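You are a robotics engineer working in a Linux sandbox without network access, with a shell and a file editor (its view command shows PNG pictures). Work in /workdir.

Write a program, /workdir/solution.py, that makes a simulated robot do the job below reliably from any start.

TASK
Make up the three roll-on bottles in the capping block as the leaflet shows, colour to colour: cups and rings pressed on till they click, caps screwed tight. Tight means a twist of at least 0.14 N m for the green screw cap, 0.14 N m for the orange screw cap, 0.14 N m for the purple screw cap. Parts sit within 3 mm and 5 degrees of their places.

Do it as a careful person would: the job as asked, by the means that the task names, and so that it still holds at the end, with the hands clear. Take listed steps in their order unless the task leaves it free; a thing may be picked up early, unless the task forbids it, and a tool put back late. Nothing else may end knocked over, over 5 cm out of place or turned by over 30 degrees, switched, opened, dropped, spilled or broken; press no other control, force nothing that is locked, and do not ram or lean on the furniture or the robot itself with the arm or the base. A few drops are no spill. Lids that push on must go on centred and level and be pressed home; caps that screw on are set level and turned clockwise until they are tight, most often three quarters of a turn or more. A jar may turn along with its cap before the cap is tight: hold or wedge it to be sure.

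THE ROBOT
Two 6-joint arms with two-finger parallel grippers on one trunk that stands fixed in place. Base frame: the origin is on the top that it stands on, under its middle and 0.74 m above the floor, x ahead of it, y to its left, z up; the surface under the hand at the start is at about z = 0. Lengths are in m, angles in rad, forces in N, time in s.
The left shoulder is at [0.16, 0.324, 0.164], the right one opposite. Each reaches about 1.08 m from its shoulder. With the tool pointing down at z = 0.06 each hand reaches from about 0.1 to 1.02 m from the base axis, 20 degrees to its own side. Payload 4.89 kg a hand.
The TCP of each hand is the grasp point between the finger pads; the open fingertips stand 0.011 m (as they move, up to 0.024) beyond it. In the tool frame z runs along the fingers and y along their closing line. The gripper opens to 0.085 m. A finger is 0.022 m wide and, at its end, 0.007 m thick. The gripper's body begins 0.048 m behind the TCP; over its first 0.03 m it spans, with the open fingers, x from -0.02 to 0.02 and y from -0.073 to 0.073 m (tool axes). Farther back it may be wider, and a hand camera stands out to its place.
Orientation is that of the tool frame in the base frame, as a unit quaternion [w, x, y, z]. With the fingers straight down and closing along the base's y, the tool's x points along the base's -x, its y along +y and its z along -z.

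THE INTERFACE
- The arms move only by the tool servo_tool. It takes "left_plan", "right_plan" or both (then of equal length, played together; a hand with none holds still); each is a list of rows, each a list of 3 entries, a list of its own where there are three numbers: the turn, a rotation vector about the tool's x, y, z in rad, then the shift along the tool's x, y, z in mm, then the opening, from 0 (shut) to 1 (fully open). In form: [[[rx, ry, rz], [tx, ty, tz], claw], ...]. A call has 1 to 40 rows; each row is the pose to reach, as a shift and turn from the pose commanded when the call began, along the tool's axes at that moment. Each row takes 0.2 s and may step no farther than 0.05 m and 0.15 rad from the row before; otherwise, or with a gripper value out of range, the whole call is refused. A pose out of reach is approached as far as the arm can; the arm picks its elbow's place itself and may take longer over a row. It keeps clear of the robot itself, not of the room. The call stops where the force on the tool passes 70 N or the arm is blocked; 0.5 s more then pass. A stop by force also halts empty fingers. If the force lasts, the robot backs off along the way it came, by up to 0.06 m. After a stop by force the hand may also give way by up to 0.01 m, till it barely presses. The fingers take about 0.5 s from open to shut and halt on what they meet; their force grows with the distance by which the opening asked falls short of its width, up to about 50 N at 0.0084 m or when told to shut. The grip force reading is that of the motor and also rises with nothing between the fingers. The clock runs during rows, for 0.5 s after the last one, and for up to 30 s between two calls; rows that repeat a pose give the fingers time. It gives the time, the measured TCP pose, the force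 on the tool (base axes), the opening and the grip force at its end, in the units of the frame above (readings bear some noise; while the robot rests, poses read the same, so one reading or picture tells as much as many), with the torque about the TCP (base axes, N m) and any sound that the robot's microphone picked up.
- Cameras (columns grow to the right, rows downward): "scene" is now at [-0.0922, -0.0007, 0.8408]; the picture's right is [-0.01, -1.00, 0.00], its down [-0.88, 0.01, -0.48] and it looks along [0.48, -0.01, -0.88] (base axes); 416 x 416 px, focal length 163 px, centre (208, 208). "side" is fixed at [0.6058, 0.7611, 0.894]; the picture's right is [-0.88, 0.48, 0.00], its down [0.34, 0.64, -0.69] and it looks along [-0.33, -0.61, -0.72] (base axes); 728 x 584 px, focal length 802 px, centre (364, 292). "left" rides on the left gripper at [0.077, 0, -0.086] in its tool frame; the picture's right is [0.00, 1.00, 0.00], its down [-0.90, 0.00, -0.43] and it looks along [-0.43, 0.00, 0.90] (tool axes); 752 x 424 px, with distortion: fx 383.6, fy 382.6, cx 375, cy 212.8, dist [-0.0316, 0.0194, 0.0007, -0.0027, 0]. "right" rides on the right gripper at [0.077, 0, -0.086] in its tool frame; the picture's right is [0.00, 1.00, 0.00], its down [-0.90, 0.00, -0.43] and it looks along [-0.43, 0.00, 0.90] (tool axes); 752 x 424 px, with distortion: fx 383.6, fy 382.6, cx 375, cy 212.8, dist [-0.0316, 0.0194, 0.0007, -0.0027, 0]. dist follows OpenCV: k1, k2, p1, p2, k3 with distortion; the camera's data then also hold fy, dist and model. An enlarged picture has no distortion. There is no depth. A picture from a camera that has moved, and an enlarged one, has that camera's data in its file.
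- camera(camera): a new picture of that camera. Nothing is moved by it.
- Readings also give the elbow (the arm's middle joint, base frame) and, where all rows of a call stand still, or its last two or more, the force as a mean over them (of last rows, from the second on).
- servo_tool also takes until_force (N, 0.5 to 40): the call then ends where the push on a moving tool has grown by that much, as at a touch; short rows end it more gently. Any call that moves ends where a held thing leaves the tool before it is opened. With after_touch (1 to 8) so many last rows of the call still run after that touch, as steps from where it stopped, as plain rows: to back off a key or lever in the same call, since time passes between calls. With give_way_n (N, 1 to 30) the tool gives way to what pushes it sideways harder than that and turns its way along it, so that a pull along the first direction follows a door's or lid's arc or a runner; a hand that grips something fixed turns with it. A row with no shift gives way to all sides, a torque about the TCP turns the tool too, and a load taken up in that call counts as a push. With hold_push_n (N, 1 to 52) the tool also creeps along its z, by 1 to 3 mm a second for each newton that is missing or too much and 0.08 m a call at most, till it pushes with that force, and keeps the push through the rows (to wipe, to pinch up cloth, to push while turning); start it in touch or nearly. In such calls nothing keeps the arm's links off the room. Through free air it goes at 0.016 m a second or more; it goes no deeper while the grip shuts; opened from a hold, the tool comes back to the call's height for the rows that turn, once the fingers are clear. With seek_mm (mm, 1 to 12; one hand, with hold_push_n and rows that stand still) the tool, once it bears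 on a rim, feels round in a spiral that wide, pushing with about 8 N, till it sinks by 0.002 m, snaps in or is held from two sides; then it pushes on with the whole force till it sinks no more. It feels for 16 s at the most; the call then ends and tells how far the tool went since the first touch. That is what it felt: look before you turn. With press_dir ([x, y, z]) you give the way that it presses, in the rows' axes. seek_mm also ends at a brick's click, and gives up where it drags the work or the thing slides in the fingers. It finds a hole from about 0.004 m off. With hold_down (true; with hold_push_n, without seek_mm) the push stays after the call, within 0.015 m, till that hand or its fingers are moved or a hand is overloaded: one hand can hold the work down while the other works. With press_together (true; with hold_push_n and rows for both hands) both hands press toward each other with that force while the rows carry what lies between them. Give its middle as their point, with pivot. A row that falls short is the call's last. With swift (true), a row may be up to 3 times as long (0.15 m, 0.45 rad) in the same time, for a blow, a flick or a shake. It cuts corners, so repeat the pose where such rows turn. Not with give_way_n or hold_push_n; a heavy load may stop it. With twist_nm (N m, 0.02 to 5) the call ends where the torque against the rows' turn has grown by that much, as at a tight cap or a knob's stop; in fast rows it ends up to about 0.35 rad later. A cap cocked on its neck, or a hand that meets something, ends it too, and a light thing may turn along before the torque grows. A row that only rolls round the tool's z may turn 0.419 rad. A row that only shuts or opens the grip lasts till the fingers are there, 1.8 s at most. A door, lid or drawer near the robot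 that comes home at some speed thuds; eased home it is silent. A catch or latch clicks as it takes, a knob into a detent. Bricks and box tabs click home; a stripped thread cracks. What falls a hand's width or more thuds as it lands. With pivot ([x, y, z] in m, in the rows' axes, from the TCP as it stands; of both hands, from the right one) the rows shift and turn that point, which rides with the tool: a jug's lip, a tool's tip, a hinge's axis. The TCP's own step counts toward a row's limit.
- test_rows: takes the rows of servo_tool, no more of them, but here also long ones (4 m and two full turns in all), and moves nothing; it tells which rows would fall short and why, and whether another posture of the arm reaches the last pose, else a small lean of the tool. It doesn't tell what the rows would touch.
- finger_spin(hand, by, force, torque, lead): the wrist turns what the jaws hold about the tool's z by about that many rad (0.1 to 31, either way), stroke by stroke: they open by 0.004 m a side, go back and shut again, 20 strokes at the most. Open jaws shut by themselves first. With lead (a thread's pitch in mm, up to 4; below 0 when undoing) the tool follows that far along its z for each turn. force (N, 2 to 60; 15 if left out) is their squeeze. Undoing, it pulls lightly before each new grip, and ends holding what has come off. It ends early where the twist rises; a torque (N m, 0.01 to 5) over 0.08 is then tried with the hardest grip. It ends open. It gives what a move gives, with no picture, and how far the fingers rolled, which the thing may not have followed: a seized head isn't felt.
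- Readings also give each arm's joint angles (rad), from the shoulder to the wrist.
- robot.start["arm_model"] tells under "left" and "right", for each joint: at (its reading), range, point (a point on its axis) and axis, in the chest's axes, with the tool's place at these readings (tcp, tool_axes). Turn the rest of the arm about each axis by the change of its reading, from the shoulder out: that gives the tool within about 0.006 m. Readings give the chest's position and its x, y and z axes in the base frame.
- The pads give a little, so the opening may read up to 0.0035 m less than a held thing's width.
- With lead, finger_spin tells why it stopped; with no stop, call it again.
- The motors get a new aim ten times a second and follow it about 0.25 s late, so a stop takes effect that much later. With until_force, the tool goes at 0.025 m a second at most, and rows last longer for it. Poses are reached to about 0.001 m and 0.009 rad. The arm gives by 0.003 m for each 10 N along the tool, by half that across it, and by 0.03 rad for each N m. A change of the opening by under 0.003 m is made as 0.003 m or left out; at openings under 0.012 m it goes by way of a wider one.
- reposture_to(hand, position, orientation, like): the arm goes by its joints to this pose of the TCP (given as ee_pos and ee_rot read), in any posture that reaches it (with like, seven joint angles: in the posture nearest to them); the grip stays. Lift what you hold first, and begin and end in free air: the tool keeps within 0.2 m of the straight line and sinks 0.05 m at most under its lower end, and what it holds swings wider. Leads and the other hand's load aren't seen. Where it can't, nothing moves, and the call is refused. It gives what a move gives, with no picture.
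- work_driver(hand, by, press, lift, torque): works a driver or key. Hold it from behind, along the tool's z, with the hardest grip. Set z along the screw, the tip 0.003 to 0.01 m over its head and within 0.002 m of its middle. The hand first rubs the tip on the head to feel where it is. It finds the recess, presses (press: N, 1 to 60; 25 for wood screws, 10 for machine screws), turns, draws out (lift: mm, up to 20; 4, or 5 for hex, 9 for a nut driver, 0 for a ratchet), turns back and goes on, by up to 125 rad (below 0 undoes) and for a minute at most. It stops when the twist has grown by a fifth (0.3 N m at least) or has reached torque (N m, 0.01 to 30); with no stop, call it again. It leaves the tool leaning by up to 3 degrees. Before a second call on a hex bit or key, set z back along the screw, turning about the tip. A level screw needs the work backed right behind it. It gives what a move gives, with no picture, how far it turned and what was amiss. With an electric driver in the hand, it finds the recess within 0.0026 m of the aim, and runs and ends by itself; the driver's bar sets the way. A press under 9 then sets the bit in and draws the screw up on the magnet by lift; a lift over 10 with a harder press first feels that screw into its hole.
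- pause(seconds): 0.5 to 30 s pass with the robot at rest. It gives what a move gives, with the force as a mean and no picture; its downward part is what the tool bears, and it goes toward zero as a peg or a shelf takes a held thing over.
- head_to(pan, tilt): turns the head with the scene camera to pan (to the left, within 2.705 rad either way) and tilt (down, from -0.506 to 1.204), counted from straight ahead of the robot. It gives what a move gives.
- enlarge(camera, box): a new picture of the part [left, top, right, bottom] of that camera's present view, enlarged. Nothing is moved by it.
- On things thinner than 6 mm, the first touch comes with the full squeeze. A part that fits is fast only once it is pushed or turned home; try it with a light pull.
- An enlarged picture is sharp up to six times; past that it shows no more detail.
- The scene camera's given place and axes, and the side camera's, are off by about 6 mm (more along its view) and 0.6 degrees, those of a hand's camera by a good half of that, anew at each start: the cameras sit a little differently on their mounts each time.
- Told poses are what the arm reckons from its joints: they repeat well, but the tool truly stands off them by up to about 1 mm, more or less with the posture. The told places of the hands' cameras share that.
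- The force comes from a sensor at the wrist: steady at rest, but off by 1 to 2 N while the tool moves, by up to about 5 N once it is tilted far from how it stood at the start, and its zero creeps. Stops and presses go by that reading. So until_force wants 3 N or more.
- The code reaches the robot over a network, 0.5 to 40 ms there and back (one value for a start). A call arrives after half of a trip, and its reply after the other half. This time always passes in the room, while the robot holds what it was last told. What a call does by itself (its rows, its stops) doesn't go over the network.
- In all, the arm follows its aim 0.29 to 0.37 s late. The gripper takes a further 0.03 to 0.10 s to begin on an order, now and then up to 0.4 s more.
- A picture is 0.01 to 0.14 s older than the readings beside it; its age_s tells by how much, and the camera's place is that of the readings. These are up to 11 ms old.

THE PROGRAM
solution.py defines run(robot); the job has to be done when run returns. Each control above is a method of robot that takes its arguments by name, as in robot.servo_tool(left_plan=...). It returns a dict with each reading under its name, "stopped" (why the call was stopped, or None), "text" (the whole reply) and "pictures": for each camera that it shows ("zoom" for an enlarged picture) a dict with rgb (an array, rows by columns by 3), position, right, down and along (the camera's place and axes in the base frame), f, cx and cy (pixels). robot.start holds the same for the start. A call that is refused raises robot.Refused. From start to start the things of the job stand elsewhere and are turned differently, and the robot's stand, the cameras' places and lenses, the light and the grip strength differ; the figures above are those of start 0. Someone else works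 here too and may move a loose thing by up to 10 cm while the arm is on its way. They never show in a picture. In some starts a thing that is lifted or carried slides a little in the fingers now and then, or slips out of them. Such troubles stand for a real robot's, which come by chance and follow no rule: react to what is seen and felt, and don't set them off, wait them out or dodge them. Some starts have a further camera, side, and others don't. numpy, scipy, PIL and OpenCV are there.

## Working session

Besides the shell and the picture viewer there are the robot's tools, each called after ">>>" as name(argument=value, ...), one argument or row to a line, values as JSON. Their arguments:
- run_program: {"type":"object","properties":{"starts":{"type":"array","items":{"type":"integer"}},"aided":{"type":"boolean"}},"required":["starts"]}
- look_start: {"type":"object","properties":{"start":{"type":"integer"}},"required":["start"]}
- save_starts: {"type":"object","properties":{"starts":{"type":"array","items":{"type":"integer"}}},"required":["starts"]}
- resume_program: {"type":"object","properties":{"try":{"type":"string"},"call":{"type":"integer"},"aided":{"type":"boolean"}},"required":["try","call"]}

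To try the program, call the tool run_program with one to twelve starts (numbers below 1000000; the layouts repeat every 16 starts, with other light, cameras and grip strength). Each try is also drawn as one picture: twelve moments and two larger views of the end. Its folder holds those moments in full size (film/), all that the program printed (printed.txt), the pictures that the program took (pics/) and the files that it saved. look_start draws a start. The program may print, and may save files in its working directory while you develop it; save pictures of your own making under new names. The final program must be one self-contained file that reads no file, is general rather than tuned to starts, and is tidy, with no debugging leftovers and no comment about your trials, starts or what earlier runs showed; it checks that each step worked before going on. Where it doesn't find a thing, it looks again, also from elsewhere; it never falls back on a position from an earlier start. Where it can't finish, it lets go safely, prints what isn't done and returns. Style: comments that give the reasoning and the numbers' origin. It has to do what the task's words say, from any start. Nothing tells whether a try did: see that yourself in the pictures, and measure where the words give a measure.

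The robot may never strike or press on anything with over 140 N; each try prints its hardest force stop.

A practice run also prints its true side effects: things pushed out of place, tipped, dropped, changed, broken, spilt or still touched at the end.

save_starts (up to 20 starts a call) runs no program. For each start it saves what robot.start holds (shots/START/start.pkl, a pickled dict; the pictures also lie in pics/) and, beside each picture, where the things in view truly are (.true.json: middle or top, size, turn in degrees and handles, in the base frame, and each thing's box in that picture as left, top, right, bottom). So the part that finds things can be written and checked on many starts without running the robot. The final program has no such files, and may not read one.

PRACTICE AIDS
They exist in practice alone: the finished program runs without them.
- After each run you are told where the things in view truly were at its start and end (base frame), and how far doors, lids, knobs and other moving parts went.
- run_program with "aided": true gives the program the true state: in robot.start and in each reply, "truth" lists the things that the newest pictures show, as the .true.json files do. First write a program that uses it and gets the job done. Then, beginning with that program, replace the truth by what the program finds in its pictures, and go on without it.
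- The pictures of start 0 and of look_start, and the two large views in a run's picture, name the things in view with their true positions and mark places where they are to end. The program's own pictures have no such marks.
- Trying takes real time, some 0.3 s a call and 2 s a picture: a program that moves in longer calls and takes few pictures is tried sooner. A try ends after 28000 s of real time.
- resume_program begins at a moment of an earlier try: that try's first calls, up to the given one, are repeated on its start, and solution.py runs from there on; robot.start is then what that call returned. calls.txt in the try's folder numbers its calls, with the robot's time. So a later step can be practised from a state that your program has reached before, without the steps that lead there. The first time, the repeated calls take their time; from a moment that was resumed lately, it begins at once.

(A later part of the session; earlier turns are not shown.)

```bash
cd /workdir && cat dev/p1_vision.py
```

```text
"""Makes up three roll-on bottles in the capping block: bottles, cups, balls, rings, caps.

Everything is found with the two hand cameras, by fitting the parts' known shapes to the
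edges in their pictures.  Lengths are in metres unless a name or comment says millimetres.
"""
from collections import namedtuple
from itertools import product

import cv2
import numpy as np
from scipy.ndimage import gaussian_filter1d
from scipy.optimize import least_squares
from scipy.spatial.transform import Rotation

MM = 1e-3
DEG = np.pi / 180
UP = np.array([0.0, 0.0, 1.0])
DOWN = np.diag([-1.0, 1.0, -1.0])   # tool axes with the fingers down, closing along the base's y
COLOURS = ("green", "orange", "purple")
MAT = 8 * MM                        # the top of the parts' mats; the bench is at z = 0


# ---------------------------------------------------------------- geometry

def turn(vector):
    return Rotation.from_rotvec(vector).as_matrix()


def rotvec(matrix):
    return Rotation.from_matrix(matrix).as_rotvec()


def yaw(angle):
    return turn([0.0, 0.0, angle])


def pitch(angle):
    return turn([0.0, angle, 0.0])


def unit(vectors):
    return vectors / (np.linalg.norm(vectors, axis=-1, keepdims=True) + 1e-12)


def flat(vector):
    """The length of a vector seen from above."""
    return float(np.hypot(vector[0], vector[1]))


def wrapped(angle):
    return (angle + np.pi) % (2 * np.pi) - np.pi


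def lean_of(axis):
    """The smallest turn, as a rotation vector, that takes the vertical into this axis."""
    return unit(np.cross(UP, axis)) * np.arccos(np.clip(axis[2], -1, 1))


class Pose(namedtuple("Pose", "p R")):
    """A frame: its origin and its axes (columns) in the frame that it is given in."""

    def out(self, points):
        return points @ self.R.T + self.p

    def into(self, points):
        return (points - self.p) @ self.R

    def __matmul__(self, other):
        return Pose(self.out(other.p), self.R @ other.R)

    def inverse(self):
        return Pose(-self.p @ self.R, self.R.T)

    def shifted(self, by):
        return Pose(self.p + by, self.R)

    def along(self, by):
        return self.shifted(by * self.R[:, 2])

    def tilt(self):
        return float(np.arccos(np.clip(self.R[2, 2], -1, 1)))

    def heading(self):
        return float(np.arctan2(self.R[1, 0], self.R[0, 0]))


def standing(x, y, z, heading=0.0):
    return Pose(np.array([x, y, z], float), yaw(heading))


def slack(x=0.0, y=0.0, z=0.0, about_x=0.0, about_y=0.0, about_z=0.0):
    """How far a thing may be from where it is thought to be, given in mm and degrees."""
    return np.array([x * MM, y * MM, z * MM, about_x * DEG, about_y * DEG, about_z * DEG])


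def rectangle(half_x, half_y, corner=0.0):
    """Points and tangents round a rectangle with rounded corners, in the plane z = 0."""
    points, tangents = [], []
    for u, s in product(np.linspace(-0.85, 0.85, 12), (-1, 1)):
        points += [[s * half_x, u * (half_y - corner), 0], [u * (half_x - corner), s * half_y, 0]]
        tangents += [[0, s, 0], [-s, 0, 0]]
    for a in (np.arange(16) + 0.5) * np.pi / 8 if corner else ():
        c, s = np.cos(a), np.sin(a)
        points.append([np.sign(c) * (half_x - corner) + corner * c, np.sign(s) * (half_y - corner) + corner * s, 0])
        tangents.append([-s, c, 0])
    return np.array(points), np.array(tangents, float)


# ---------------------------------------------------------------- the things' shapes

class Shape:
    """A section swept round the z axis; the origin is the middle of the part's foot.

    The section is a list of (radius, height) in mm, counter-clockwise.  A third entry of 1 makes
    that ring the bottle's flattened oval: a superellipse, with the radius along y.
    """
    GRID = 10                       # cells per mm of the picture of the section that answers `contains`
    FLATTEN, POWER = 33 / 46, 3.23  # the oval's depth over its width, and its exponent

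    def __init__(self, section):
        rows = np.array([tuple(row) + (0.0,) * (3 - len(row)) for row in section], float)
        self.height = rows[:, 1].max() * MM
        outer = rows[:rows[:, 1].argmax() + 1]
        self.ovals = outer[:, 1] * MM, outer[:, 2]
        self._mesh(rows * [MM, MM, 1])
        self.radius = np.hypot(*self.corners[:, :2].T).max()
        cells = np.zeros((int(rows[:, 1].max() + 3) * self.GRID, int(rows[:, 0].max() + 3) * self.GRID), np.uint8)
        cv2.fillPoly(cells, [np.round((rows[:, :2] + [0, 1]) * self.GRID).astype(np.int32)], 1)
        # Shrunk by 0.2 mm, so that a line of sight that grazes a face doesn't count as hidden.
        self.cells = cv2.erode(cells, np.ones((5, 5), np.uint8)) > 0

    def _radius(self, x, y, oval):
        power = 2 + oval * (self.POWER - 2)
        return (np.abs(x / (1 + oval * (self.FLATTEN - 1))) ** power + np.abs(y) ** power) ** (1 / power)

    def _mesh(self, rows):
        angles = np.arange(64) * np.pi / 32
        x, y = np.cos(angles), np.sin(angles)
        reach = rows[:, :1] / self._radius(x, y, rows[:, 2:])
        v = np.dstack([reach * x, reach * y, np.broadcast_to(rows[:, 1:2], reach.shape)])
        beside, above = np.roll(v, -1, 1), np.roll(v, -1, 0)
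        across = np.roll(beside, -1, 0)
        self.faces = np.stack([v, beside, across, above], 2)
        self.areas = np.cross(across - v, above - beside) / 2
        self.normals = unit(self.areas)
        self.corners = v.reshape(-1, 3)
        # Two faces that meet at more than 33 degrees are lit differently enough to show an edge.
        self.creases = (self.normals * np.roll(self.normals, 1, 0)).sum(2) < np.cos(33 * DEG)

    def contains(self, points):
        radius = self._radius(points[..., 0], points[..., 1], np.interp(points[..., 2], *self.ovals))
        i = np.clip(np.round((points[..., 2] / MM + 1) * self.GRID), 0, self.cells.shape[0] - 1)
        j = np.clip(np.round(radius / MM * self.GRID), 0, self.cells.shape[1] - 1)
        return self.cells[i.astype(int), j.astype(int)]

    def lines(self, eye):
        """Points and tangents of the outlines and creases that face an eye in the part's frame."""
        front = (self.normals * (eye - self.faces.mean(2))).sum(2) > 0
        v, beside, above = self.faces[:, :, 0], self.faces[:, :, 1], self.faces[:, :, 3]
        below = np.roll(front, 1, 0)
        ring = ((front != below) | (self.creases & front)) & (np.linalg.norm(beside - v, axis=2) > 0.1 * MM)
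        points, tangents = [(v + beside)[ring] / 2], [(beside - v)[ring]]
        side = (front != np.roll(front, 1, 1)) & self.normals.any(2)
        for a, b in zip(v[side], above[side]):
            count = int(round(np.linalg.norm(b - a) / (1.5 * MM)))
            points.append(a + np.outer((np.arange(count) + 0.5) / max(count, 1), b - a))
            tangents.append(np.tile(b - a, (count, 1)))
        return np.vstack(points), unit(np.vstack(tangents))

    def patches(self, eye):
        """Points spread over the faces that face an eye, and the area that each stands for."""
        faces, areas = self.faces[:, ::4], self.areas[:, ::4]
        low, high = faces[:, :, :2].mean(2), faces[:, :, 2:].mean(2)
        points = np.vstack([(low + u * (high - low)).reshape(-1, 3) for u in (0.17, 0.5, 0.83)])
        shown = (np.tile(areas.reshape(-1, 3), (3, 1)) * unit(eye - points)).sum(1)
        return points[shown > 0], shown[shown > 0]

    def coloured(self, points):
        return np.ones(len(points), bool)


class Bottle(Shape):
    """Has a white label round its -x side, and looks white inside."""
    HALF, LOW, HIGH = 17.6, 10.2, 54.4      # the label's half width and its edges' heights, mm

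    def _wrap(self, points):
        y = points[:, 1]
        x = -23.1 * self.FLATTEN * (1 - np.abs(y / 23.1) ** self.POWER) ** (1 / self.POWER)
        return np.c_[x, y, points[:, 0] + (self.LOW + self.HIGH) / 2] * MM

    def lines(self, eye):
        points, tangents = super().lines(eye)
        edge, along = rectangle((self.HIGH - self.LOW) / 2, self.HALF)
        label = self._wrap(edge)
        return np.vstack([points, label]), np.vstack([tangents, unit(self._wrap(edge + 0.1 * along) - label)])

    def coloured(self, points):
        x, y, z = points.T / MM
        label = (x < 0) & (np.abs(y) < self.HALF) & (z > self.LOW) & (z < self.HIGH)
        return ~label & ~((np.hypot(x, y) < 11) & (z > 60))


# Sections measured on enlarged side views and close-ups of the parts.
SHAPES = {
    "bottle": Bottle([(0, 0, 1), (21, 0, 1), (22.2, 1.5, 1), (23, 4, 1), (23, 30, 1), (23, 56, 1), (22, 62.5, 1),
                      (20, 66, 1), (14.15, 66.2), (14.15, 69.5), (14.7, 71), (14.7, 76), (14.15, 77.5), (14.15, 80),
                      (11.45, 80), (11.45, 68.5), (0, 68.5)]),
    "cup": Shape([(8, 0), (10.3, 0), (11, 1), (11, 9), (14.35, 9), (14.35, 14.5), (12.4, 14.5), (12.4, 19.3),
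                  (11.8, 19.9), (10.4, 19.9), (10.4, 14.35), (3.85, 9.8), (3.85, 9), (8, 9)]),
    "ball": Shape([(10 * np.sin(a), 10 - 10 * np.cos(a)) for a in np.linspace(0, np.pi, 21)]),
    "ring": Shape([(12.9, 0), (14.65, 0), (14.65, 8.6), (11.5, 11.1), (8.8, 11.1), (12.9, 5.5)]),
    "cap": Shape([(15.3, 0), (18.15, 0), (18.15, 35.2), (17.3, 38.7), (15.9, 40.4), (14.1, 41.7), (7, 43.6), (0, 44),
                  (0, 42), (15.3, 36)]),
}


class Block:
    """The capping block.  Its origin is on the bench under the middle pocket; x points away from the labels."""
    HALF = np.array([0.058, 0.124])
    PITCH, FLOOR = 78 * MM, 14 * MM         # from pocket to pocket; the height of a pocket's floor
    LABEL = -36 * MM                        # the labels' x; they measure 20 by 60 mm
    radius, height = 0.137, 36 * MM

    def contains(self, points):
        return (np.abs(points[..., :2]) < self.HALF).all(-1) & (points[..., 2] < self.height - 0.5 * MM)

    def label(self, slot):
        return np.array([self.LABEL, slot * self.PITCH, self.height])

    def lines(self, eye):
        label, pocket = rectangle(9.85 * MM, 29.7 * MM), rectangle(17.5 * MM, 24 * MM, 7.4 * MM)
        points = [np.vstack([label[0] + self.label(slot), pocket[0] + self.label(slot) * [0, 1, 1]])
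                  for slot in (-1, 0, 1)]
        return np.vstack(points), np.vstack([label[1], pocket[1]] * 3)


BLOCK = Block()


def tip_depth(opening):
    """How far the fingertips stand beyond the TCP: they swing on links 57 mm long."""
    return -0.0325 + np.sqrt(0.05715 ** 2 - (0.5 * opening - 0.0056) ** 2)


class Fingers:
    """The pads and their links, in the tool's frame, as something that hides what lies behind it."""
    radius, height = 0.09, 0.0

    def __init__(self, opening):
        self.half, self.tip = opening / 2, tip_depth(opening)

    def contains(self, points):
        x, y, back = np.abs(points[..., 0]), np.abs(points[..., 1]) - self.half, self.tip - points[..., 2]
        pad = (x < 0.012) & (y > -0.0006) & (y < 0.0085) & (back > -0.001)
        link = (x < 0.012) & (y > 0) & (y < 0.015) & (back > 0.005)
        knuckle = (x < 0.021) & (y > -0.001) & (y < 0.045) & (back > 0.033)
        return pad | link | knuckle


def hidden(points, eye, solids):
    """Which points an eye can't see for the solids, a list of (shape, pose)."""
    result = np.zeros(len(points), bool)
    ways = unit(eye - points)
    for shape, pose in solids:
        middle, reach = pose.out(UP * shape.height / 2), np.hypot(shape.radius, shape.height / 2)
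        along = ((middle - points) * ways).sum(1)
        near = ~result & (np.linalg.norm(points + along[:, None] * ways - middle, axis=1) < reach)
        if near.any():
            steps = np.clip(along[near, None] + np.linspace(-reach, reach, 90), 0.3 * MM, None)
            result[near] = shape.contains(pose.into(points[near, None] + steps[..., None] * ways[near, None])).any(1)
    return result


# ---------------------------------------------------------------- pictures

def sample(image, pixels):
    grid = pixels.astype(np.float32).reshape(len(pixels), -1, 2)
    values = cv2.remap(image, grid[..., 0], grid[..., 1], cv2.INTER_LINEAR, borderMode=cv2.BORDER_REPLICATE)
    return values.reshape(pixels.shape[:-1] + image.shape[2:])


def white_of(rgb):
    """The colour of the light: that of the brightest pale things in view (bench, block, labels)."""
    pixels = cv2.blur(rgb.astype(np.float32), (3, 3))[::4, ::4].reshape(-1, 3)
    pale = pixels[(pixels.min(1) > 0.55 * pixels.max(1)) & (pixels.max(1) < 250)]
    white = np.median(pale[pale.sum(1) >= np.percentile(pale.sum(1), 80)], 0)
    return white / white.mean()


class View:
    """A picture with its camera.  `mount` is how far the camera truly sits from its told place."""

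    def __init__(self, picture, mount, white, fingers):
        self.rgb = picture["rgb"].astype(np.float32)
        self.size = np.array(self.rgb.shape[1::-1])
        axes = np.array([picture["right"], picture["down"], picture["along"]]).T
        self.told = Pose(np.array(picture["position"], float), turn(rotvec(axes)))
        self.f = np.array([picture["f"], picture.get("fy", picture["f"])])
        self.centre = np.array([picture["cx"], picture["cy"]]) - 0.5    # told from the first pixel's corner
        self.dist = np.array(picture.get("dist", np.zeros(5)), float)
        self.remount(mount)
        self.fingers = fingers
        self.balanced = cv2.GaussianBlur(self.rgb, (0, 0), 1.0) / white.astype(np.float32)
        self.tints = {}

    def remount(self, mount):
        self.camera = self.told @ Pose(mount[:3], turn(mount[3:6]))
        self.eye = self.camera.p

    def project(self, points):
        q = self.camera.into(points)
        x, y = (np.clip(q[..., k] / np.maximum(q[..., 2], MM), -3, 3) for k in (0, 1))
        k1, k2, p1, p2, k3 = self.dist
        r2 = x * x + y * y
        grow = 1 + np.minimum(r2, 2) * (k1 + np.minimum(r2, 2) * (k2 + np.minimum(r2, 2) * k3))
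        bent = [x * grow + 2 * p1 * x * y + p2 * (r2 + 2 * x * x), y * grow + p1 * (r2 + 2 * y * y) + 2 * p2 * x * y]
        return np.stack(bent, -1) * self.f + self.centre

    def on_level(self, pixels, z):
        """Where the pixels' lines of sight meet the level z."""
        plain = cv2.undistortPoints(((pixels - self.centre) / self.f).reshape(-1, 1, 2), np.eye(3), self.dist)[:, 0]
        rays = np.c_[plain, np.ones(len(plain))] @ self.camera.R.T
        places = self.eye + rays * (z - self.eye[2]) / np.minimum(rays[:, 2:], -0.05)
        return places.reshape(pixels.shape[:-1] + (3,))

    def within(self, pixels, margin=4):
        return ((pixels > margin) & (pixels < self.size - 1 - margin)).all(-1)

    def sees(self, points, solids):
        return self.within(self.project(points)) & ~hidden(points, self.eye, [self.fingers, *solids])

    def scale(self, points):
        """Pixels per metre at these points."""
        return self.f[0] / self.camera.into(points)[..., 2]

    def tint(self, colour):
        """About 1 on plastic of that colour, lit or shaded, and 0 on everything otherwise coloured."""
        if colour not in self.tints:
            r, g, b = np.moveaxis(self.balanced, -1, 0)
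            top = self.balanced.max(-1) + 6     # the 6 keeps the grain of black things from counting as colour
            if colour == "white":
                raw = np.minimum(1.2 - 4 * (top - 6 - self.balanced.min(-1)) / top, 2 * top / np.percentile(top, 95))
            elif colour == "green":
                raw = (g - np.maximum(r, b)) / top / 0.4
            elif colour == "purple":
                raw = np.minimum(b - g, 3 * (r - g)) / top / 0.5
            else:
                raw = np.minimum(r - b, 2 * (r - g)) / top / 0.8
            self.tints[colour] = np.clip((raw - 0.2) / 0.5, 0, 1).astype(np.float32)
        return self.tints[colour]

    def slopes(self, blur):
        """The products of the picture's slopes (xx, xy, yy), summed over the colours."""
        soft = cv2.GaussianBlur(self.rgb, (0, 0), blur)
        x, y = (cv2.Sobel(soft, -1, *order, scale=blur / 8) for order in ((1, 0), (0, 1)))
        return np.dstack([(x * x).sum(2), (x * y).sum(2), (y * y).sum(2)])

    def normals(self, points, tangents):
        pixels = self.project(points)
        along = unit(self.project(points + 0.1 * MM * tangents) - pixels)
        return pixels, along, np.c_[along[:, 1], -along[:, 0]]

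    def edges(self, points, tangents, reach):
        """For each point of a line: the best edge within `reach` pixels, the line's normal and a weight."""
        pixels, along, normal = self.normals(points, tangents)
        steps = np.arange(-int(2 * reach) - 7, int(2 * reach) + 8) / 2
        strip = pixels[:, None] + steps[:, None] * normal[:, None]
        profile = np.mean([sample(self.rgb, strip + k * along[:, None]) for k in np.arange(-2, 3)], 0)
        slope = 2 * np.linalg.norm(gaussian_filter1d(profile, 1.8, axis=1, order=1), axis=2)[:, 5:-5]
        steps = steps[6:-6]
        middle = slope[:, 1:-1]
        score = middle * (middle >= slope[:, :-2]) * (middle > slope[:, 2:]) * np.exp(-0.5 * (steps / reach) ** 2)
        rows, best = np.arange(len(score)), score.argmax(1)
        a, b, c = (slope[rows, best + k] for k in range(3))
        found = (score.max(1) > 0) & self.within(pixels)
        offset = np.where(found, steps[best] + 0.25 * (a - c) / np.minimum(a - 2 * b + c, -1e-6), 0)
        # Grain makes slopes of up to 2 levels a pixel; from 6 on an edge is certain.
        return pixels + offset[:, None] * normal, normal, found * np.clip((b - 2) / 4, 0, 1)

    def lines(self, solids, others):
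        """Points and tangents of the solids' lines that are in view, in the base frame."""
        each = [(pose, *shape.lines(pose.into(self.eye))) for shape, pose in solids]
        points = np.vstack([pose.out(points) for pose, points, _ in each])
        tangents = np.vstack([tangents @ pose.R.T for pose, _, tangents in each])
        seen = self.sees(points, [*solids, *others])
        return points[seen], tangents[seen]

    def patches(self, shape, pose, others):
        """Of a part's patches in view: pixels, areas in pixels, which are coloured, and their share of its face."""
        points, areas = shape.patches(pose.into(self.eye))
        placed = pose.out(points)
        outer = ~hidden(placed, self.eye, [(shape, pose)])
        seen = outer & self.sees(placed, others)
        slant = unit(placed[seen] - self.eye) @ self.camera.R[:, 2]
        return (self.project(placed[seen]), areas[seen] * self.scale(placed[seen]) ** 2 / slant,
                shape.coloured(points[seen]), areas[seen].sum() / areas[outer].sum())

    def cover(self, shape, pose, colour, others=()):
        """The share of a part that is in view, and the share of that which has the colour it should have."""
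        pixels, areas, coloured, share = self.patches(shape, pose, others)
        if not len(pixels):
            return 0.0, 0.0
        return share, np.average((sample(self.tint(colour), pixels) > 0.4) == coloured, weights=areas)


# ---------------------------------------------------------------- fitting shapes to pictures

Fit = namedtuple("Fit", "pose agree")


def motion(solids, axes, change):
    """A shift along, and turn about, the given axes through the first solid's middle."""
    shape, pose = solids[0]
    pivot, R = pose.out(UP * shape.height / 2), turn(axes @ change[3:])
    return Pose(pivot + axes @ change[:3] - R @ pivot, R)


def carried(solids, by):
    return [(shape, by @ pose) for shape, pose in solids]


def fit(view, solids, doubt, others=(), axes=np.eye(3), start=np.zeros(6), reach=1.2 * MM):
    """Lays the lines of solids that are fixed to each other on the picture's edges.

    `doubt` is their slack along `axes`.  Gives the first one's pose and the share of the lines that
    have an edge within a pixel.
    """
    doubt = np.maximum(doubt, 1e-7)
    x, agree = start / doubt, 0.0
    first = max(reach * view.scale(solids[0][1].p), 2.5)
    for pixels in (*np.geomspace(first, 2.0, 3), 1.5):
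        now = motion(solids, axes, x * doubt)
        points, tangents = view.lines(carried(solids, now), others)
        if len(points) < 12:
            return Fit(now @ solids[0][1], 0.0)
        edge, normal, weight = view.edges(points, tangents, pixels)
        points = now.into(points)

        def misses(x):
            return ((view.project(motion(solids, axes, x * doubt).out(points)) - edge) * normal).sum(1)

        miss = misses(x)
        jacobian = np.stack([(misses(x + 0.01 * e) - miss) / 0.01 for e in np.eye(6)], 1)
        step = np.zeros(6)
        for width in np.geomspace(pixels, pixels / 3, 5):
            # Neighbouring points err together, so all of them count as some 25 of 0.3 pixels each.
            w = weight / (1 + ((miss + jacobian @ step) / width) ** 2) ** 2 * 25 / len(points) / 0.3 ** 2
            step = -np.linalg.solve(jacobian.T @ (w[:, None] * jacobian) + np.eye(6), jacobian.T @ (w * miss) + x)
        x = x + step
        agree = float(np.mean(weight * (np.abs(miss + jacobian @ step) < 1.0)))
    return Fit(motion(solids, axes, x * doubt) @ solids[0][1], agree)


def find(view, solids, doubt, others=(), axes=np.eye(3)):
    """As `fit`, but first tries a grid of poses out to twice the slack, as a part has many like edges."""
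    step = slack(1.2, 1.2, 1.2, 6, 6, 6)
    grid = [np.arange(-n, n + 1) for n in (2 * doubt / step).astype(int)]
    shifts = np.array(list(product(*grid[:3])))
    slopes = view.slopes(max(1.0, 0.4 * MM * view.scale(solids[0][1].p)))
    cells, scores = [], []
    for turns in product(*grid[3:]):
        points, tangents = view.lines(carried(solids, motion(solids, axes, np.r_[0, 0, 0, turns] * step)), others)
        if len(points) >= 12:
            some = slice(None, None, 1 + len(points) // 150)
            x, y = view.normals(points[some], tangents[some])[2].T
            at = sample(slopes, view.project(points[some] + (shifts * step[:3] @ axes.T)[:, None]))
            # Near 1 on an edge that runs along the line, whatever its contrast above the grain's.
            across = at[..., 0] * x * x + 2 * at[..., 1] * x * y + at[..., 2] * y * y
            scores.append((across / (at[..., 0] + at[..., 2] + 16)).mean(1))
            cells.append(np.c_[shifts, np.tile(turns, (len(shifts), 1))])
    best = fit(view, solids, doubt, others, axes)
    if cells:
        cells, scores = np.vstack(cells), np.concatenate(scores)
        for _ in range(3):
            cell = cells[scores.argmax()]
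            scores[np.abs(cells - cell).max(1) <= 1] = 0
            other = fit(view, solids, doubt, others, axes, cell * step)
            best = other if other.agree > best.agree + 0.02 else best
    return best


# ---------------------------------------------------------------- finding things anew

class Thing(namedtuple("Thing", "kind colour pose score")):
    """A part that has been seen."""

    @property
    def solid(self):
        return SHAPES[self.kind], self.pose

    @property
    def middle(self):
        return self.pose.out(UP * SHAPES[self.kind].height / 2)


Blob = namedtuple("Blob", "colour centre area pixels")


def blobs(view, colour):
    _, numbers, stats, centres = cv2.connectedComponentsWithStats((view.tint(colour) > 0.5).astype(np.uint8))
    return [Blob(colour, centres[k], stats[k, cv2.CC_STAT_AREA], np.argwhere(numbers == k)[:, ::-1].astype(float))
            for k in range(1, len(stats)) if stats[k, cv2.CC_STAT_AREA] > 120]


def lay_on(view, blob, kind, R, others):
    """A guess that a blob is such a part, turned by R and resting at about the mats' height."""
    shape = SHAPES[kind]
    middle = R @ UP * shape.height / 2
    level = MAT / 2 + middle[2] - (shape.corners @ R[2]).min()
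    goal = view.on_level(blob.centre, level)
    pose = Pose(goal - middle, R)
    pixels, areas, coloured, share = view.patches(shape, pose, others)
    area = areas @ coloured
    if share < 0.6 or not 0.6 < area / blob.area < 1.6:
        return Thing(kind, blob.colour, pose, 0.0)
    pose = pose.shifted(goal - view.on_level(np.average(pixels, 0, areas * coloured), level))
    alike = min(area, blob.area) / max(area, blob.area)
    return Thing(kind, blob.colour, pose, np.sqrt(alike) * view.cover(shape, pose, blob.colour, others)[1])


def rests(kind):
    """The ways in which a part can rest."""
    return [yaw(a * DEG) for a in range(0, 360, 20)] if kind == "bottle" else [np.eye(3)]


def identify(view, blob, others):
    """The part that a blob most likely is."""
    guesses = [lay_on(view, blob, kind, R, others) for kind in ("bottle", "cup", "ring", "cap") for R in rests(kind)]
    things = [guesses[0]._replace(score=0.0)]
    for guess in sorted(guesses, key=lambda thing: -thing.score)[:4]:
        if guess.score > 0.6:
            pose, agree = fit(view, [guess.solid], slack(3, 3, 4, about_z=10), others, reach=2.5 * MM)
            things.append(guess._replace(pose=pose, score=guess.score * agree))
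    return max(things, key=lambda thing: thing.score)


def spot_balls(view, others):
    """Balls, which may be as pale as the bench: each edge votes for the centres that it could lie round."""
    slopes = view.slopes(1.2)
    strength = slopes[..., 0] + slopes[..., 2]
    rows, columns = np.nonzero(strength > 9)
    xx, xy, yy = slopes[rows, columns].T
    angle = np.arctan2(2 * xy, xx - yy) / 2
    pixels, normal = np.c_[columns, rows].astype(float), np.c_[np.cos(angle), np.sin(angle)]
    level = MAT + 0.011
    # Away from the picture's middle a ball is drawn out along the radius.
    stretch = np.sqrt(1 + (((pixels - view.centre) / view.f * normal).sum(1)) ** 2)
    radius = 0.01 * view.scale(view.on_level(pixels, level)) * stretch
    votes = np.zeros(strength.shape, np.float32)
    for sign in (-1, 1):
        at = np.round(pixels + sign * radius[:, None] * normal).astype(int)
        inside = view.within(at)
        np.add.at(votes, (at[inside, 1], at[inside, 0]), 1 / np.maximum(radius[inside], 6))
    votes = cv2.GaussianBlur(votes, (0, 0), 2.5) * cv2.blur(view.tint("white"), (15, 15))
    balls = []
    for _ in range(8):
        peak = cv2.minMaxLoc(votes)[3]
        cv2.circle(votes, peak, 15, 0, -1)
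        guess = Pose(view.on_level(np.array(peak, float), level) - 0.01 * UP, np.eye(3))
        pose, agree = fit(view, [(SHAPES["ball"], guess)], slack(3, 3, 4), others, reach=2.5 * MM)
        seen, right = view.cover(SHAPES["ball"], pose, "white", others)
        if seen > 0.8:
            balls.append(Thing("ball", "white", pose, agree * right))
    return balls


def spot_labels(view):
    """The middles of the block's labels by their colours: flat patches of about 60 by 20 mm at its top."""
    labels = {}
    for colour in COLOURS:
        for blob in blobs(view, colour):
            patch = cv2.convexHull((view.on_level(blob.pixels, BLOCK.height)[:, :2] / MM).astype(np.float32))
            middle, sides, _ = cv2.minAreaRect(patch)
            square = cv2.contourArea(patch) > 0.88 * sides[0] * sides[1]
            if square and abs(max(sides) - 60) < 6 and abs(min(sides) - 20) < 4:
                labels[colour] = np.r_[np.array(middle) * MM, BLOCK.height]
    return labels


def block_from(labels, slots):
    """The block's pose from two or more labels whose slots (-1, 0, 1 along its y) are known, or None."""
    ordered = sorted(labels, key=slots.get)
    if len(ordered) < 2:
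        return None
    along = labels[ordered[-1]] - labels[ordered[0]]
    R = yaw(np.arctan2(-along[0], along[1]))
    places = np.array([labels[colour] - R @ BLOCK.label(slots[colour]) for colour in ordered])
    return Pose(places.mean(0), R) if np.ptp(places, axis=0).max() < 8 * MM else None


def calibrate(views, block, slots, others):
    """The camera's true mount and the block's pose, from views of the block at several heights and turns.

    Gives also the worst view's agreement, which is poor if the block was moved between them.
    """
    doubt = slack(4, 4, 4, 0.4, 0.4, 0.4)   # the makers' figures for a hand camera's mount
    x = np.r_[np.zeros(6), block.p[:2], block.heading()]

    def posed(x):
        for view in views:
            view.remount(x)
        return standing(x[6], x[7], 0.0, x[8])

    def solve(misses, x, width):
        return least_squares(lambda x: np.concatenate([*misses(posed(x)), width * x[:6] / doubt]), x,
                             x_scale=MM, loss="cauchy", f_scale=width).x

    posed(x)
    marks = [(view, BLOCK.label(slots[colour]), view.project(label))
             for view in views for colour, label in spot_labels(view).items()]
    x = solve(lambda pose: [view.project(pose.out(point)) - pixel for view, point, pixel in marks], x, 3.0)
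    for reach in (6, 4, 2, 2):
        pose, found = posed(x), []
        for view in views:
            points, tangents = view.lines([(BLOCK, pose)], others)
            if len(points) < 12:
                return x[:6], pose, 0.0
            found.append((view, pose.into(points), *view.edges(points, tangents, reach)))

        def misses(pose):
            return [((view.project(pose.out(points)) - edge) * normal).sum(1) * (weight > 0.3)
                    for view, points, edge, normal, weight in found]

        x = solve(misses, x, 0.3)
    agree = min(np.mean((np.abs(miss) < 1.5) * seen[-1]) for miss, seen in zip(misses(posed(x)), found))
    return x[:6], posed(x), agree
```

```bash
cd /workdir && cat dev/dv.py dev/t8.py dev/t9.py dev/base.py dev/eh.py dev/e9.py dev/mont.py; ls runs runs/005_start0 runs/006_start0 runs/010*
```

```text
import os; os.environ['OPENBLAS_NUM_THREADS']='1'
import pickle,sys,time,glob,json; sys.path.insert(0,'/workdir/dev')
from p1_vision import *
import p1_vision as PV
from mont import mont
np.set_printoptions(suppress=True,precision=2,linewidth=200)
def mnt(*a): return np.r_[np.array(a[:3])*MM,np.array(a[3:])*DEG]
M={(0,'left'):mnt(-0.79,0.28,-1.51,-0.1,0.19,0.28),(0,'right'):mnt(-2.2,-0.59,3.19,0,0.1,0.2),(3,'left'):mnt(-0.36,-1.05,0.52,-0.09,-0.13,-0.27),(3,'right'):mnt(0.54,-2.94,-2.36,-0.1,0.31,-0.31),(6,'left'):mnt(0.78,0.32,1.78,0.16,-0.39,-0.29),(6,'right'):mnt(-1.58,-0.34,7.37,-0.18,0.36,0.54)}
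def load(f,hand,m=np.zeros(6),white=None,opening=0.085):
    p=pickle.load(open(f'/workdir/runs/{f}.pkl','rb'))
    v=View(p,m,white_of(p['rgb']) if white is None else white,(Fingers(opening),Pose(*p['pose'][hand]))); v.pic=p; return v
def overlay(v,solids,others=(),size=480,gain=1.6,A=None):
    if A is None: A=v.project(v.lines(solids,others)[0])
    if len(A)==0: A=v.project(solids[0][1].out(np.array([[0,0,0],[.02,.02,.02]])))
    c=(A.min(0)+A.max(0))/2; h=max((A.max(0)-A.min(0)).max()*0.65,20); s=size/2/h
    im=cv2.warpAffine(np.clip((v.rgb/255)**0.75*255*gain/1.3,0,255).astype(np.uint8),np.array([[s,0,size/2-s*c[0]],[0,s,size/2-s*c[1]]]),(size,size),flags=cv2.INTER_CUBIC)[...,::-1].copy()
    for u in (A-c)*s+size/2: cv2.circle(im,tuple(np.round(u*8).astype(int)),8,(0,255,255),-1,shift=3)
    return im
def truth(s):
    T={}
    for f in glob.glob(f'/workdir/shots/{s%16}/pics/*true.json'):
        d=json.load(open(f))
        for t in (d if isinstance(d,list) else d.get('things',d)): T[t['name']+str(t['centre'])]=t
    return list(T.values())
from dv import *
slots=dict(green=1,orange=0,purple=-1)
for s in (0,3,6):
  for h in ('left','right'):
    V=[load(f'005_start{s}/cal_{h}_{i}',h) for i in (0,2,3,4,5)]
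    t=time.time(); L=spot_labels(V[0]); b=block_from(L,slots); m,b,a=calibrate(V,b,slots,[])
    print(s,h,[len(spot_labels(v)) for v in V],m[:3]/MM,m[3:]/DEG,b.p/MM,round(b.heading()/DEG,2),round(a,2),(m-M[s,h])[:3]/MM,round(time.time()-t,2))
for f,s in [(f'005_start{s}',s) for s in (0,3,6)]+[(f'006_start{s}',s) for s in (1,3,10)]:
  T=truth(s)
  for h in ('left','right'):
    v=load(f'{f}/survey_{h}',h,M.get((s,h),np.zeros(6))); t=time.time()
    th=[identify(v,o,[]) for c in COLOURS for o in blobs(v,c)]; th=[x for x in th if x.score>0]; t1=time.time()
    th+=spot_balls(v,[x.solid for x in th if x.score>.3]); print(f,h,round(t1-t,1),round(time.time()-t1,1))
    for x in th:
        n=min(T,key=lambda t:np.linalg.norm(np.array(t['centre'])-x.middle)); d=(x.middle-n['centre'])/MM
        if (flat(d)<15 and x.kind in ('bottle',) or x.score<.55) and x.kind!='ball' or (flat(d)>15 and x.score>.6): print('   ',x.kind,x.colour,round(x.score,2),n['name'] if flat(d)<15 else 'FALSE',np.round(d,1),round(x.pose.heading()/DEG-n['yaw']-90) if x.kind=='bottle' else '')
from dv import *
for f,s,h,c in (('005_start0',0,'right','orange'),('005_start6',6,'left','orange'),('005_start0',0,'left','purple')):
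  v=load(f'{f}/survey_{h}',h,M[s,h])
  for b in blobs(v,c):
    print(b.centre,b.area)
    for k in ('bottle','cup','ring','cap'):
        G=[lay_on(v,b,k,R,[]) for R in rests(k)]; g=max(G,key=lambda g:g.score)
        px,ar,col,sh=v.patches(*g.solid,[]); print('   ',k,round(g.score,2),round(ar@col),round(sh,2),g.pose.p/MM,round(g.pose.heading()/DEG), np.array([x.score for x in G]) if k=='bottle' and g.score else '')
import time, pickle
import numpy as np, cv2
from scipy.spatial.transform import Rotation as Rot

DOWN = np.diag([-1.0, 1.0, -1.0])
def rz(a): return Rot.from_rotvec([0, 0, a]).as_matrix()
def ry(a): return Rot.from_rotvec([0, a, 0]).as_matrix()
def rx(a): return Rot.from_rotvec([a, 0, 0]).as_matrix()
def qmat(q): return Rot.from_quat([q[1], q[2], q[3], q[0]]).as_matrix()

class Bot:
    def __init__(s, robot):
        s.r = robot; s.last = robot.start; s.claw = {h: min(1, s.last[h + '_opening'] / 0.085) for h in ('left', 'right')}; s.n = 0; s.dt = 0
        s.cmd = {h: s.pose(h) for h in ('left', 'right')}
    def pose(s, h):
        return np.array(s.last[h + '_ee_pos'], float), qmat(s.last[h + '_ee_rot'])
    def sync(s, h): s.cmd[h] = s.pose(h)
    def call(s, name, **k):
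        t = time.time()
        r = getattr(s.r, name)(**k)
        if 'left_ee_pos' in r: s.last = r
        s.dt = time.time() - t
        return r
    def rows(s, h, way, step=0.04, turn=0.12):
        p0, R0 = s.cmd[h]; p, R = p0, R0; out = []
        for (q, Q, c) in way:
            q = np.array(q, float); Q = R if Q is None else Q
            w = Rot.from_matrix(R.T @ Q).as_rotvec()
            n = max(1, int(np.ceil(max(np.linalg.norm(q - p) / step, np.linalg.norm(w) / turn))))
            for i in range(1, n + 1):
                pi = p + (q - p) * i / n; Ri = R @ Rot.from_rotvec(w * i / n).as_matrix()
                out.append((pi, Ri, c))
            p, R = q, Q
        return out
    def play(s, h, poses, **k):
        r = None
        for i in range(0, len(poses), 40):
            part = poses[i:i + 40]; p0, R0 = s.cmd[h]
            plan = [[Rot.from_matrix(R0.T @ R).as_rotvec().tolist(), (R0.T @ (p - p0) * 1000).tolist(), float(c)] for p, R, c in part]
            r = s.call('servo_tool', **{h + '_plan': plan}, **k)
            s.cmd[h] = part[-1][:2]; s.claw[h] = part[-1][2]
            if r['stopped']:
                s.sync(h); break
        return r
    def go(s, h, p, R=None, c=None, step=0.04, turn=0.12, hold=0, **k):
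        c = s.claw[h] if c is None else c
        rows = s.rows(h, [(p, R, c)], step, turn)
        return s.play(h, rows + rows[-1:] * hold, **k)
    def show(s, h, tag='', r=None):
        L = s.last if r is None else r
        p, R = s.pose(h)
        print(f"{tag}: t={L['t']:.1f} p={np.round(p*1000,1)} err={np.round((p-s.cmd[h][0])*1000,1)} rot={np.round(Rot.from_matrix(R@s.cmd[h][1].T).as_rotvec(),3)} F={L[h+'_ft_force']} T={L[h+'_ft_torque']} op={L[h+'_opening']} g={L[h+'_grasp_force']} stop={L['stopped']} dt={s.dt:.1f}")
    def snap(s, cam, name, box=None):
        r = s.call('camera', camera=cam) if box is None else s.call('enlarge', camera=cam, box=[int(b) for b in box])
        pic = dict(r['pictures'][cam if box is None else 'zoom'])
        pic['pose'] = {h: s.pose(h) for h in ('left', 'right')}
        pic['truth'] = r.get('truth')
        pickle.dump(pic, open(name + '.pkl', 'wb'))
        cv2.imwrite(name + '.png', pic['rgb'][..., ::-1])
        return pic
    def zoom(s, cam, name, X, half=0.03):
        c = dict(cx=375, cy=212, f=383, rgb=np.zeros((424, 752))); p, R = s.pose(cam)
        pos = p + R @ [0.077, 0, -0.086]; Rc = np.array([[0, 1, 0], [-.9, 0, -.43], [-.43, 0, .9]]) @ R.T
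        q = Rc @ (np.array(X) - pos); u = c['cx'] + c['f'] * q[0] / q[2]; v = c['cy'] + c['f'] * q[1] / q[2]
        H, W = c['rgb'].shape[:2]; w = max(half * c['f'] / q[2], H / 12)
        return s.snap(cam, name, [max(0, u - w), max(0, v - w), min(W, u + w), min(H, v + w)])
    def truth(s, name):
        return [t for t in s.last['truth'] if t['name'] == name]
import builtins
LOG=open('log.txt','w')
def print(*a): builtins.print(*a,file=LOG,flush=True)
def tell(b,h,tag,r):
    b.show(h,tag)
    s=' / '.join(l for l in r['text'].split('\n') if not l.startswith(('left_','right_','chest','head','t:','left joints','right joints','stopped in')))[:500]
    ex=[k for k in r if not k.startswith(('left','right','chest','head','stopped')) and k not in ('text','pictures','truth','t')]
    if s or ex: print('    ',{k:r[k] for k in ex},'|',s)
def where(b,cam,name,tag):
    p=b.snap(cam,tag)
    for t in p['truth']:
        if name in t['name']: print('   truth',{k:v for k,v in t.items() if k not in('box','size')})
up=np.array([0,0,1.0])
def fine(b,h,p,R=DOWN,n=2,tag=''):
    b.sync(h); b.go(h,p,R,hold=1); e=[np.round((b.pose(h)[0]-p)*1000,1)]
    for i in range(n):
        b.sync(h); b.go(h,p,R,hold=1); e.append(np.round((b.pose(h)[0]-p)*1000,1))
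    print('fine',tag,*e)
def press(b,h,P,z,op):
    b.go(h,P+(z+0.004)*up,DOWN,op/0.085,hold=3); fine(b,h,P+(z+0.004)*up,n=1)
    r=b.go(h,P+(z-0.005)*up,DOWN,step=0.002,until_force=4); tell(b,h,'touch',r)
    r=b.go(h,b.cmd[h][0]-0.03*up,DOWN,step=0.002,until_force=32); tell(b,h,'press',r)
    b.go(h,b.cmd[h][0]+0.04*up,DOWN,hold=1); b.sync(h); b.show(h,'up')
def run(robot):
    b = Bot(robot)
    T = {t['name']: t for t in robot.start['truth']}
    P=np.array([0.345,-0.128,0]); h='left'
    b.go('right',[0.33,-0.33,0.25],DOWN)
    t=T['purple roll-on bottle']; c=np.array(t['centre']); c[2]=0; R=rz(np.radians(t['yaw']+90))@DOWN
    b.go(h,c+0.15*up,R,0.75); b.go(h,c+0.075*up,R,step=0.02); b.go(h,c+0.075*up,R,0.041/0.085,hold=3)
    b.go(h,c+0.2*up,R); b.go(h,P+0.2*up,DOWN); fine(b,h,P+0.11*up)
    r=b.go(h,P+0.06*up,DOWN,step=0.005,until_force=5); tell(b,h,'bottle in',r)
    b.go(h,b.cmd[h][0],DOWN,0.75,hold=2); b.go(h,P+0.2*up,DOWN)
    c=np.array(T['purple ball cup']['centre']); c[2]=0
    b.go(h,c+0.2*up,DOWN,0.55); fine(b,h,c+0.041*up); b.go(h,c+0.041*up,DOWN,0.0255/0.085,hold=3); b.show(h,'grip')
    b.go(h,c+0.2*up,DOWN); b.go(h,P+0.2*up,DOWN); fine(b,h,P+0.131*up)
    r=b.go(h,P+0.09*up,DOWN,step=0.002,until_force=4); tell(b,h,'cup touch',r)
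    b.go(h,b.cmd[h][0],DOWN,0.45,hold=2); b.go(h,P+0.135*up,DOWN); press(b,h,P,0.1304,0.016)
    b.go(h,P+0.2*up,DOWN,0.45)
    c=np.array([0.252,0.264,0])
    b.go(h,c+0.2*up,DOWN); fine(b,h,c+0.045*up); b.go(h,c+0.045*up,DOWN,0.0175/0.085,hold=3); b.show(h,'grip')
    b.go(h,c+0.2*up,DOWN); b.go(h,P+0.2*up,DOWN); fine(b,h,P+0.14*up)
    r=b.go(h,P+0.12*up,DOWN,step=0.002,until_force=3); tell(b,h,'ball touch',r)
    b.go(h,b.cmd[h][0],DOWN,0.35,hold=2); b.go(h,P+0.22*up,DOWN); b.go(h,[0.35,0.3,0.22],DOWN)
    h='right'; c=np.array([0.306,-0.33,0])
    b.go(h,c+0.2*up,DOWN,0.55); fine(b,h,c+0.0332*up); b.go(h,c+0.0332*up,DOWN,0.026/0.085,hold=3); b.show(h,'grip')
    b.go(h,c+0.2*up,DOWN); b.go(h,P+0.2*up,DOWN); fine(b,h,P+0.135*up)
    r=b.go(h,P+0.115*up,DOWN,step=0.002,until_force=4); tell(b,h,'ring touch',r)
    b.go(h,b.cmd[h][0],DOWN,0.45,hold=2); b.go(h,P+0.142*up,DOWN,hold=1); press(b,h,P,0.1365,0.0185)
    b.go(h,P+0.2*up,DOWN,0.65)
    c=np.array([0.413,-0.242,0]); cl=0.033/0.085
    b.go(h,c+0.2*up,DOWN); fine(b,h,c+0.051*up); b.go(h,c+0.051*up,DOWN,cl,hold=3); b.show(h,'grip')
    b.go(h,c+0.2*up,DOWN); b.go(h,P+0.2*up,DOWN); R=rz(2.9)@DOWN; b.go(h,P+0.2*up,rz(1.5)@DOWN); b.go(h,P+0.2*up,R); fine(b,h,P+0.158*up,R)
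    r=b.go(h,P+0.12*up,R,step=0.004,until_force=4); tell(b,h,'cap touch',r)
    where(b,h,'purple scr','cap_touch')
    if b.pose(h)[0][2]>0.132: return
    tot=0
    for i in range(32):
        r=b.call('servo_tool',right_plan=[[[0,0,0.15],[0,0,0],cl],[[0,0,0.3],[0,0,0],cl],[[0,0,0.3],[0,0,0],cl]],hold_push_n=4); tot+=0.3
        b.sync(h); L=b.last; R=b.pose(h)[1]
        print(f"{tot:.1f} t={L['t']} p={L[h+'_ee_pos']} yaw={np.degrees(np.arctan2(-R[1,0],-R[0,0])):.1f} F={L[h+'_ft_force']} T={L[h+'_ft_torque']} op={L[h+'_opening']} g={L[h+'_grasp_force']} {L['stopped']} {L.get('heard')}")
        if i%3==2 or abs(L[h+'_ft_torque'][2])>0.05: where(b,h,'purple scr',f'cap{i}')
        if any('reach' in k for k in L): 
            b.call('servo_tool',right_plan=[[[0,0,0],[0,0,-1],0.55]]*3)
            b.call('servo_tool',right_plan=[[[0,0,-0.4*(k+1)],[0,0,0],0.55] for k in range(12)])
            b.call('servo_tool',right_plan=[[[0,0,0],[0,0,0],cl]]*4)
import sys, cv2, numpy as np
def mont(files, out, cols=2, w=752, rot=False, gain=1.0, label=True):
    ims=[]
    for f in files:
        im=cv2.imread(f) if isinstance(f,str) else f
        if rot: im=im[::-1,::-1]
        im=cv2.resize(im,(w,int(im.shape[0]*w/im.shape[1])),interpolation=cv2.INTER_AREA if w<im.shape[1] else cv2.INTER_CUBIC)
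        im=np.clip(im*gain,0,255).astype(np.uint8).copy()
        if label and isinstance(f,str): cv2.putText(im,f.split('/')[-1][:-4],(3,14),0,0.5,(0,255,255),1)
        ims.append(im)
    h=max(i.shape[0] for i in ims)
    ims=[np.pad(i,((0,h-i.shape[0]),(0,0),(0,0))) for i in ims]
    while len(ims)%cols: ims.append(np.zeros_like(ims[0]))
    cv2.imwrite(out,np.vstack([np.hstack(ims[r:r+cols]) for r in range(0,len(ims),cols)]))
if __name__=='__main__':
    a=sys.argv[1:]
    mont(a[4:],a[0],int(a[1]),int(a[2]),rot='r' in a[3],gain=1.4 if 'g' in a[3] else 1)
runs:
002_start5
003_start0
004_start0
005_start0
005_start3
005_start6
006_start0
006_start1
006_start10
006_start3
007_start0
008_start0
009_start0
010_start0
011_start0
012_start0
013_start0
014_start0

runs/005_start0:
cal_left_0.pkl
cal_left_0.png
cal_left_1.pkl
cal_left_1.png
cal_left_2.pkl
cal_left_2.png
cal_left_3.pkl
cal_left_3.png
cal_left_4.pkl
cal_left_4.png
cal_left_5.pkl
cal_left_5.png
cal_left_6.pkl
cal_left_6.png
cal_right_0.pkl
cal_right_0.png
cal_right_1.pkl
cal_right_1.png
cal_right_2.pkl
cal_right_2.png
cal_right_3.pkl
cal_right_3.png
cal_right_4.pkl
cal_right_4.png
cal_right_5.pkl
cal_right_5.png
cal_right_6.pkl
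cal_right_6.png
calls.txt
cap_at.pkl
cap_at.png
cap_held.pkl
cap_held.png
cap_over.pkl
cap_over.png
cap_side.pkl
cap_side.png
cap_under.pkl
cap_under.png
film
film.png
pics
printed.txt
ring_at.pkl
ring_at.png
ring_held.pkl
ring_held.png
ring_over.pkl
ring_over.png
ring_side.pkl
ring_side.png
ring_under.pkl
ring_under.png
solution.py
survey_left.pkl
survey_left.png
survey_right.pkl
survey_right.png

runs/006_start0:
block.pkl
block.png
calls.txt
cap_at.pkl
cap_at.png
cap_held.pkl
cap_held.png
cap_over.pkl
cap_over.png
cap_overz.pkl
cap_overz.png
cap_side.pkl
cap_side.png
cap_under.pkl
cap_under.png
film
film.png
log.txt
pics
printed.txt
solution.py
survey_left.pkl
survey_left.png
survey_right.pkl
survey_right.png

runs/010_start0:
ball_at.pkl
ball_at.png
ball_left.pkl
ball_left.png
ball_left_z.pkl
ball_left_z.png
ball_over.pkl
ball_over.png
ball_touch.pkl
ball_touch.png
calls.txt
cap_over.pkl
cap_over.png
cap_touch.pkl
cap_touch.png
film
film.png
log.txt
pics
printed.txt
ring_left.pkl
ring_left.png
ring_left_z.pkl
ring_left_z.png
ring_over.pkl
ring_over.png
ring_pressed.pkl
ring_pressed.png
ring_pressed_z.pkl
ring_pressed_z.png
ring_touch.pkl
ring_touch.png
solution.py
```

View /workdir/start0/pics/000_side.png

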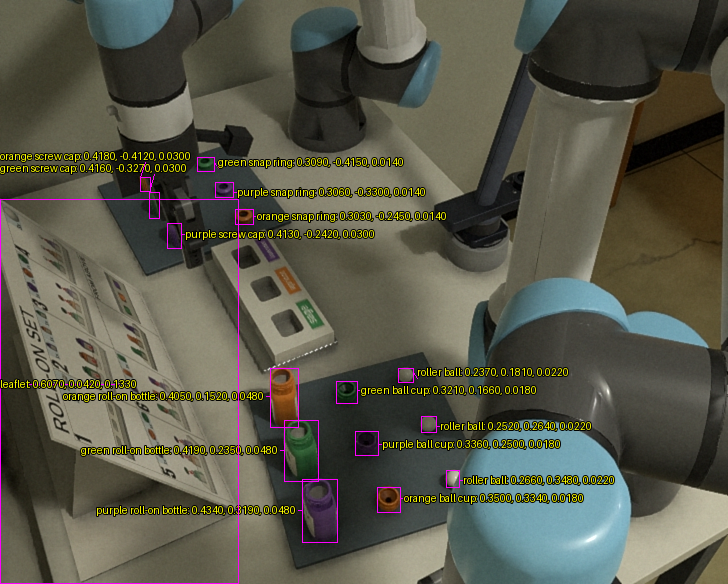

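```bash
cd /workdir && python dev/mont.py view/a.png 2 752 g runs/005_start0/survey_left.png runs/005_start0/survey_right.png runs/005_start6/survey_left.png runs/006_start10/survey_right.png && cat runs/005_start0/calls.txt | head -12 && cat dev/e5.py
```

```text
1 2.0 s servo_tool
2 2.0 s camera
3 3.5 s servo_tool
4 3.5 s camera
5 6.8 s servo_tool
6 6.8 s camera
7 12.4 s servo_tool
8 12.4 s camera
9 15.7 s servo_tool
10 15.7 s camera
11 17.4 s servo_tool
12 17.4 s camera
import builtins
LOG=open('log.txt','w')
def print(*a): builtins.print(*a,file=LOG,flush=True)
def tell(b,h,tag,r):
    b.show(h,tag)
    t=r['text']; 
    ex={k:v for k,v in r.items() if not k.startswith(('left_','right_','chest','head')) and k not in ('text','pictures','truth','t','stopped')}
    print('    ',ex,'|',' / '.join(l for l in t.split('\n') if not l.startswith(('left_','right_','chest','head','t:','left joints','right joints')))[:400])
def where(b,cam,name,tag):
    p=b.snap(cam,tag)
    for t in p['truth']:
        if name in t['name']: print('   truth',t['name'],t['centre'],t['yaw'],t['tilt'],t['foot_top_z'])
def run(robot):
    b = Bot(robot)
    T = {t['name']: t for t in robot.start['truth']}
    P=np.array([0.345,-0.128,0]); up=np.array([0,0,1.0]); h='left'
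    b.go('right',[0.33,-0.33,0.25],DOWN)
    # bottle
    t=T['purple roll-on bottle']; c=np.array(t['centre']); c[2]=0; R=rz(np.radians(t['yaw']+90))@DOWN
    b.go(h,c+0.15*up,R,0.75); b.go(h,c+0.075*up,R,step=0.02); b.go(h,c+0.075*up,R,0.041/0.085,hold=3); b.show(h,'grip')
    b.go(h,c+0.2*up,R); b.go(h,P+0.2*up,DOWN); b.go(h,P+0.115*up,DOWN,hold=2); b.show(h,'over')
    b.zoom(h,'bottle_over',P+0.04*up,0.05)
    r=b.go(h,P+0.06*up,DOWN,step=0.005,until_force=5); tell(b,h,'bottle in',r)
    where(b,h,'purple roll','bottle_in')
    b.go(h,b.cmd[h][0],DOWN,0.75,hold=2); b.go(h,P+0.2*up,DOWN); where(b,h,'purple roll','bottle_left')
    # cup
    c=np.array(T['purple ball cup']['centre']); c[2]=0
    b.go(h,c+0.2*up,DOWN,0.55); b.go(h,c+0.041*up,DOWN,step=0.02); b.go(h,c+0.041*up,DOWN,0.0255/0.085,hold=3); b.show(h,'grip')
    b.go(h,c+0.2*up,DOWN); b.go(h,P+0.2*up,DOWN); b.go(h,P+0.15*up,DOWN,hold=2); b.zoom(h,'cup_over',P+0.1*up,0.035)
    b.go(h,P+0.125*up,DOWN,hold=2); b.show(h,'over')
    r=b.go(h,P+0.09*up,DOWN,step=0.002,until_force=4); tell(b,h,'cup touch',r)
    where(b,h,'purple ball','cup_touch')
    p=b.cmd[h][0].copy()
    for i in range(14):
        r=b.go(h,p-0.001*(i+1)*up,DOWN,hold=1); tell(b,h,f'cup push {i}',r)
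        if abs(b.last[h+'_ft_force'][2])>35: break
    where(b,h,'purple ball','cup_pushed')
    b.go(h,b.pose(h)[0],DOWN,hold=1); b.go(h,b.cmd[h][0],DOWN,0.55,hold=2); b.go(h,P+0.2*up,DOWN); where(b,h,'purple ball','cup_left')
```

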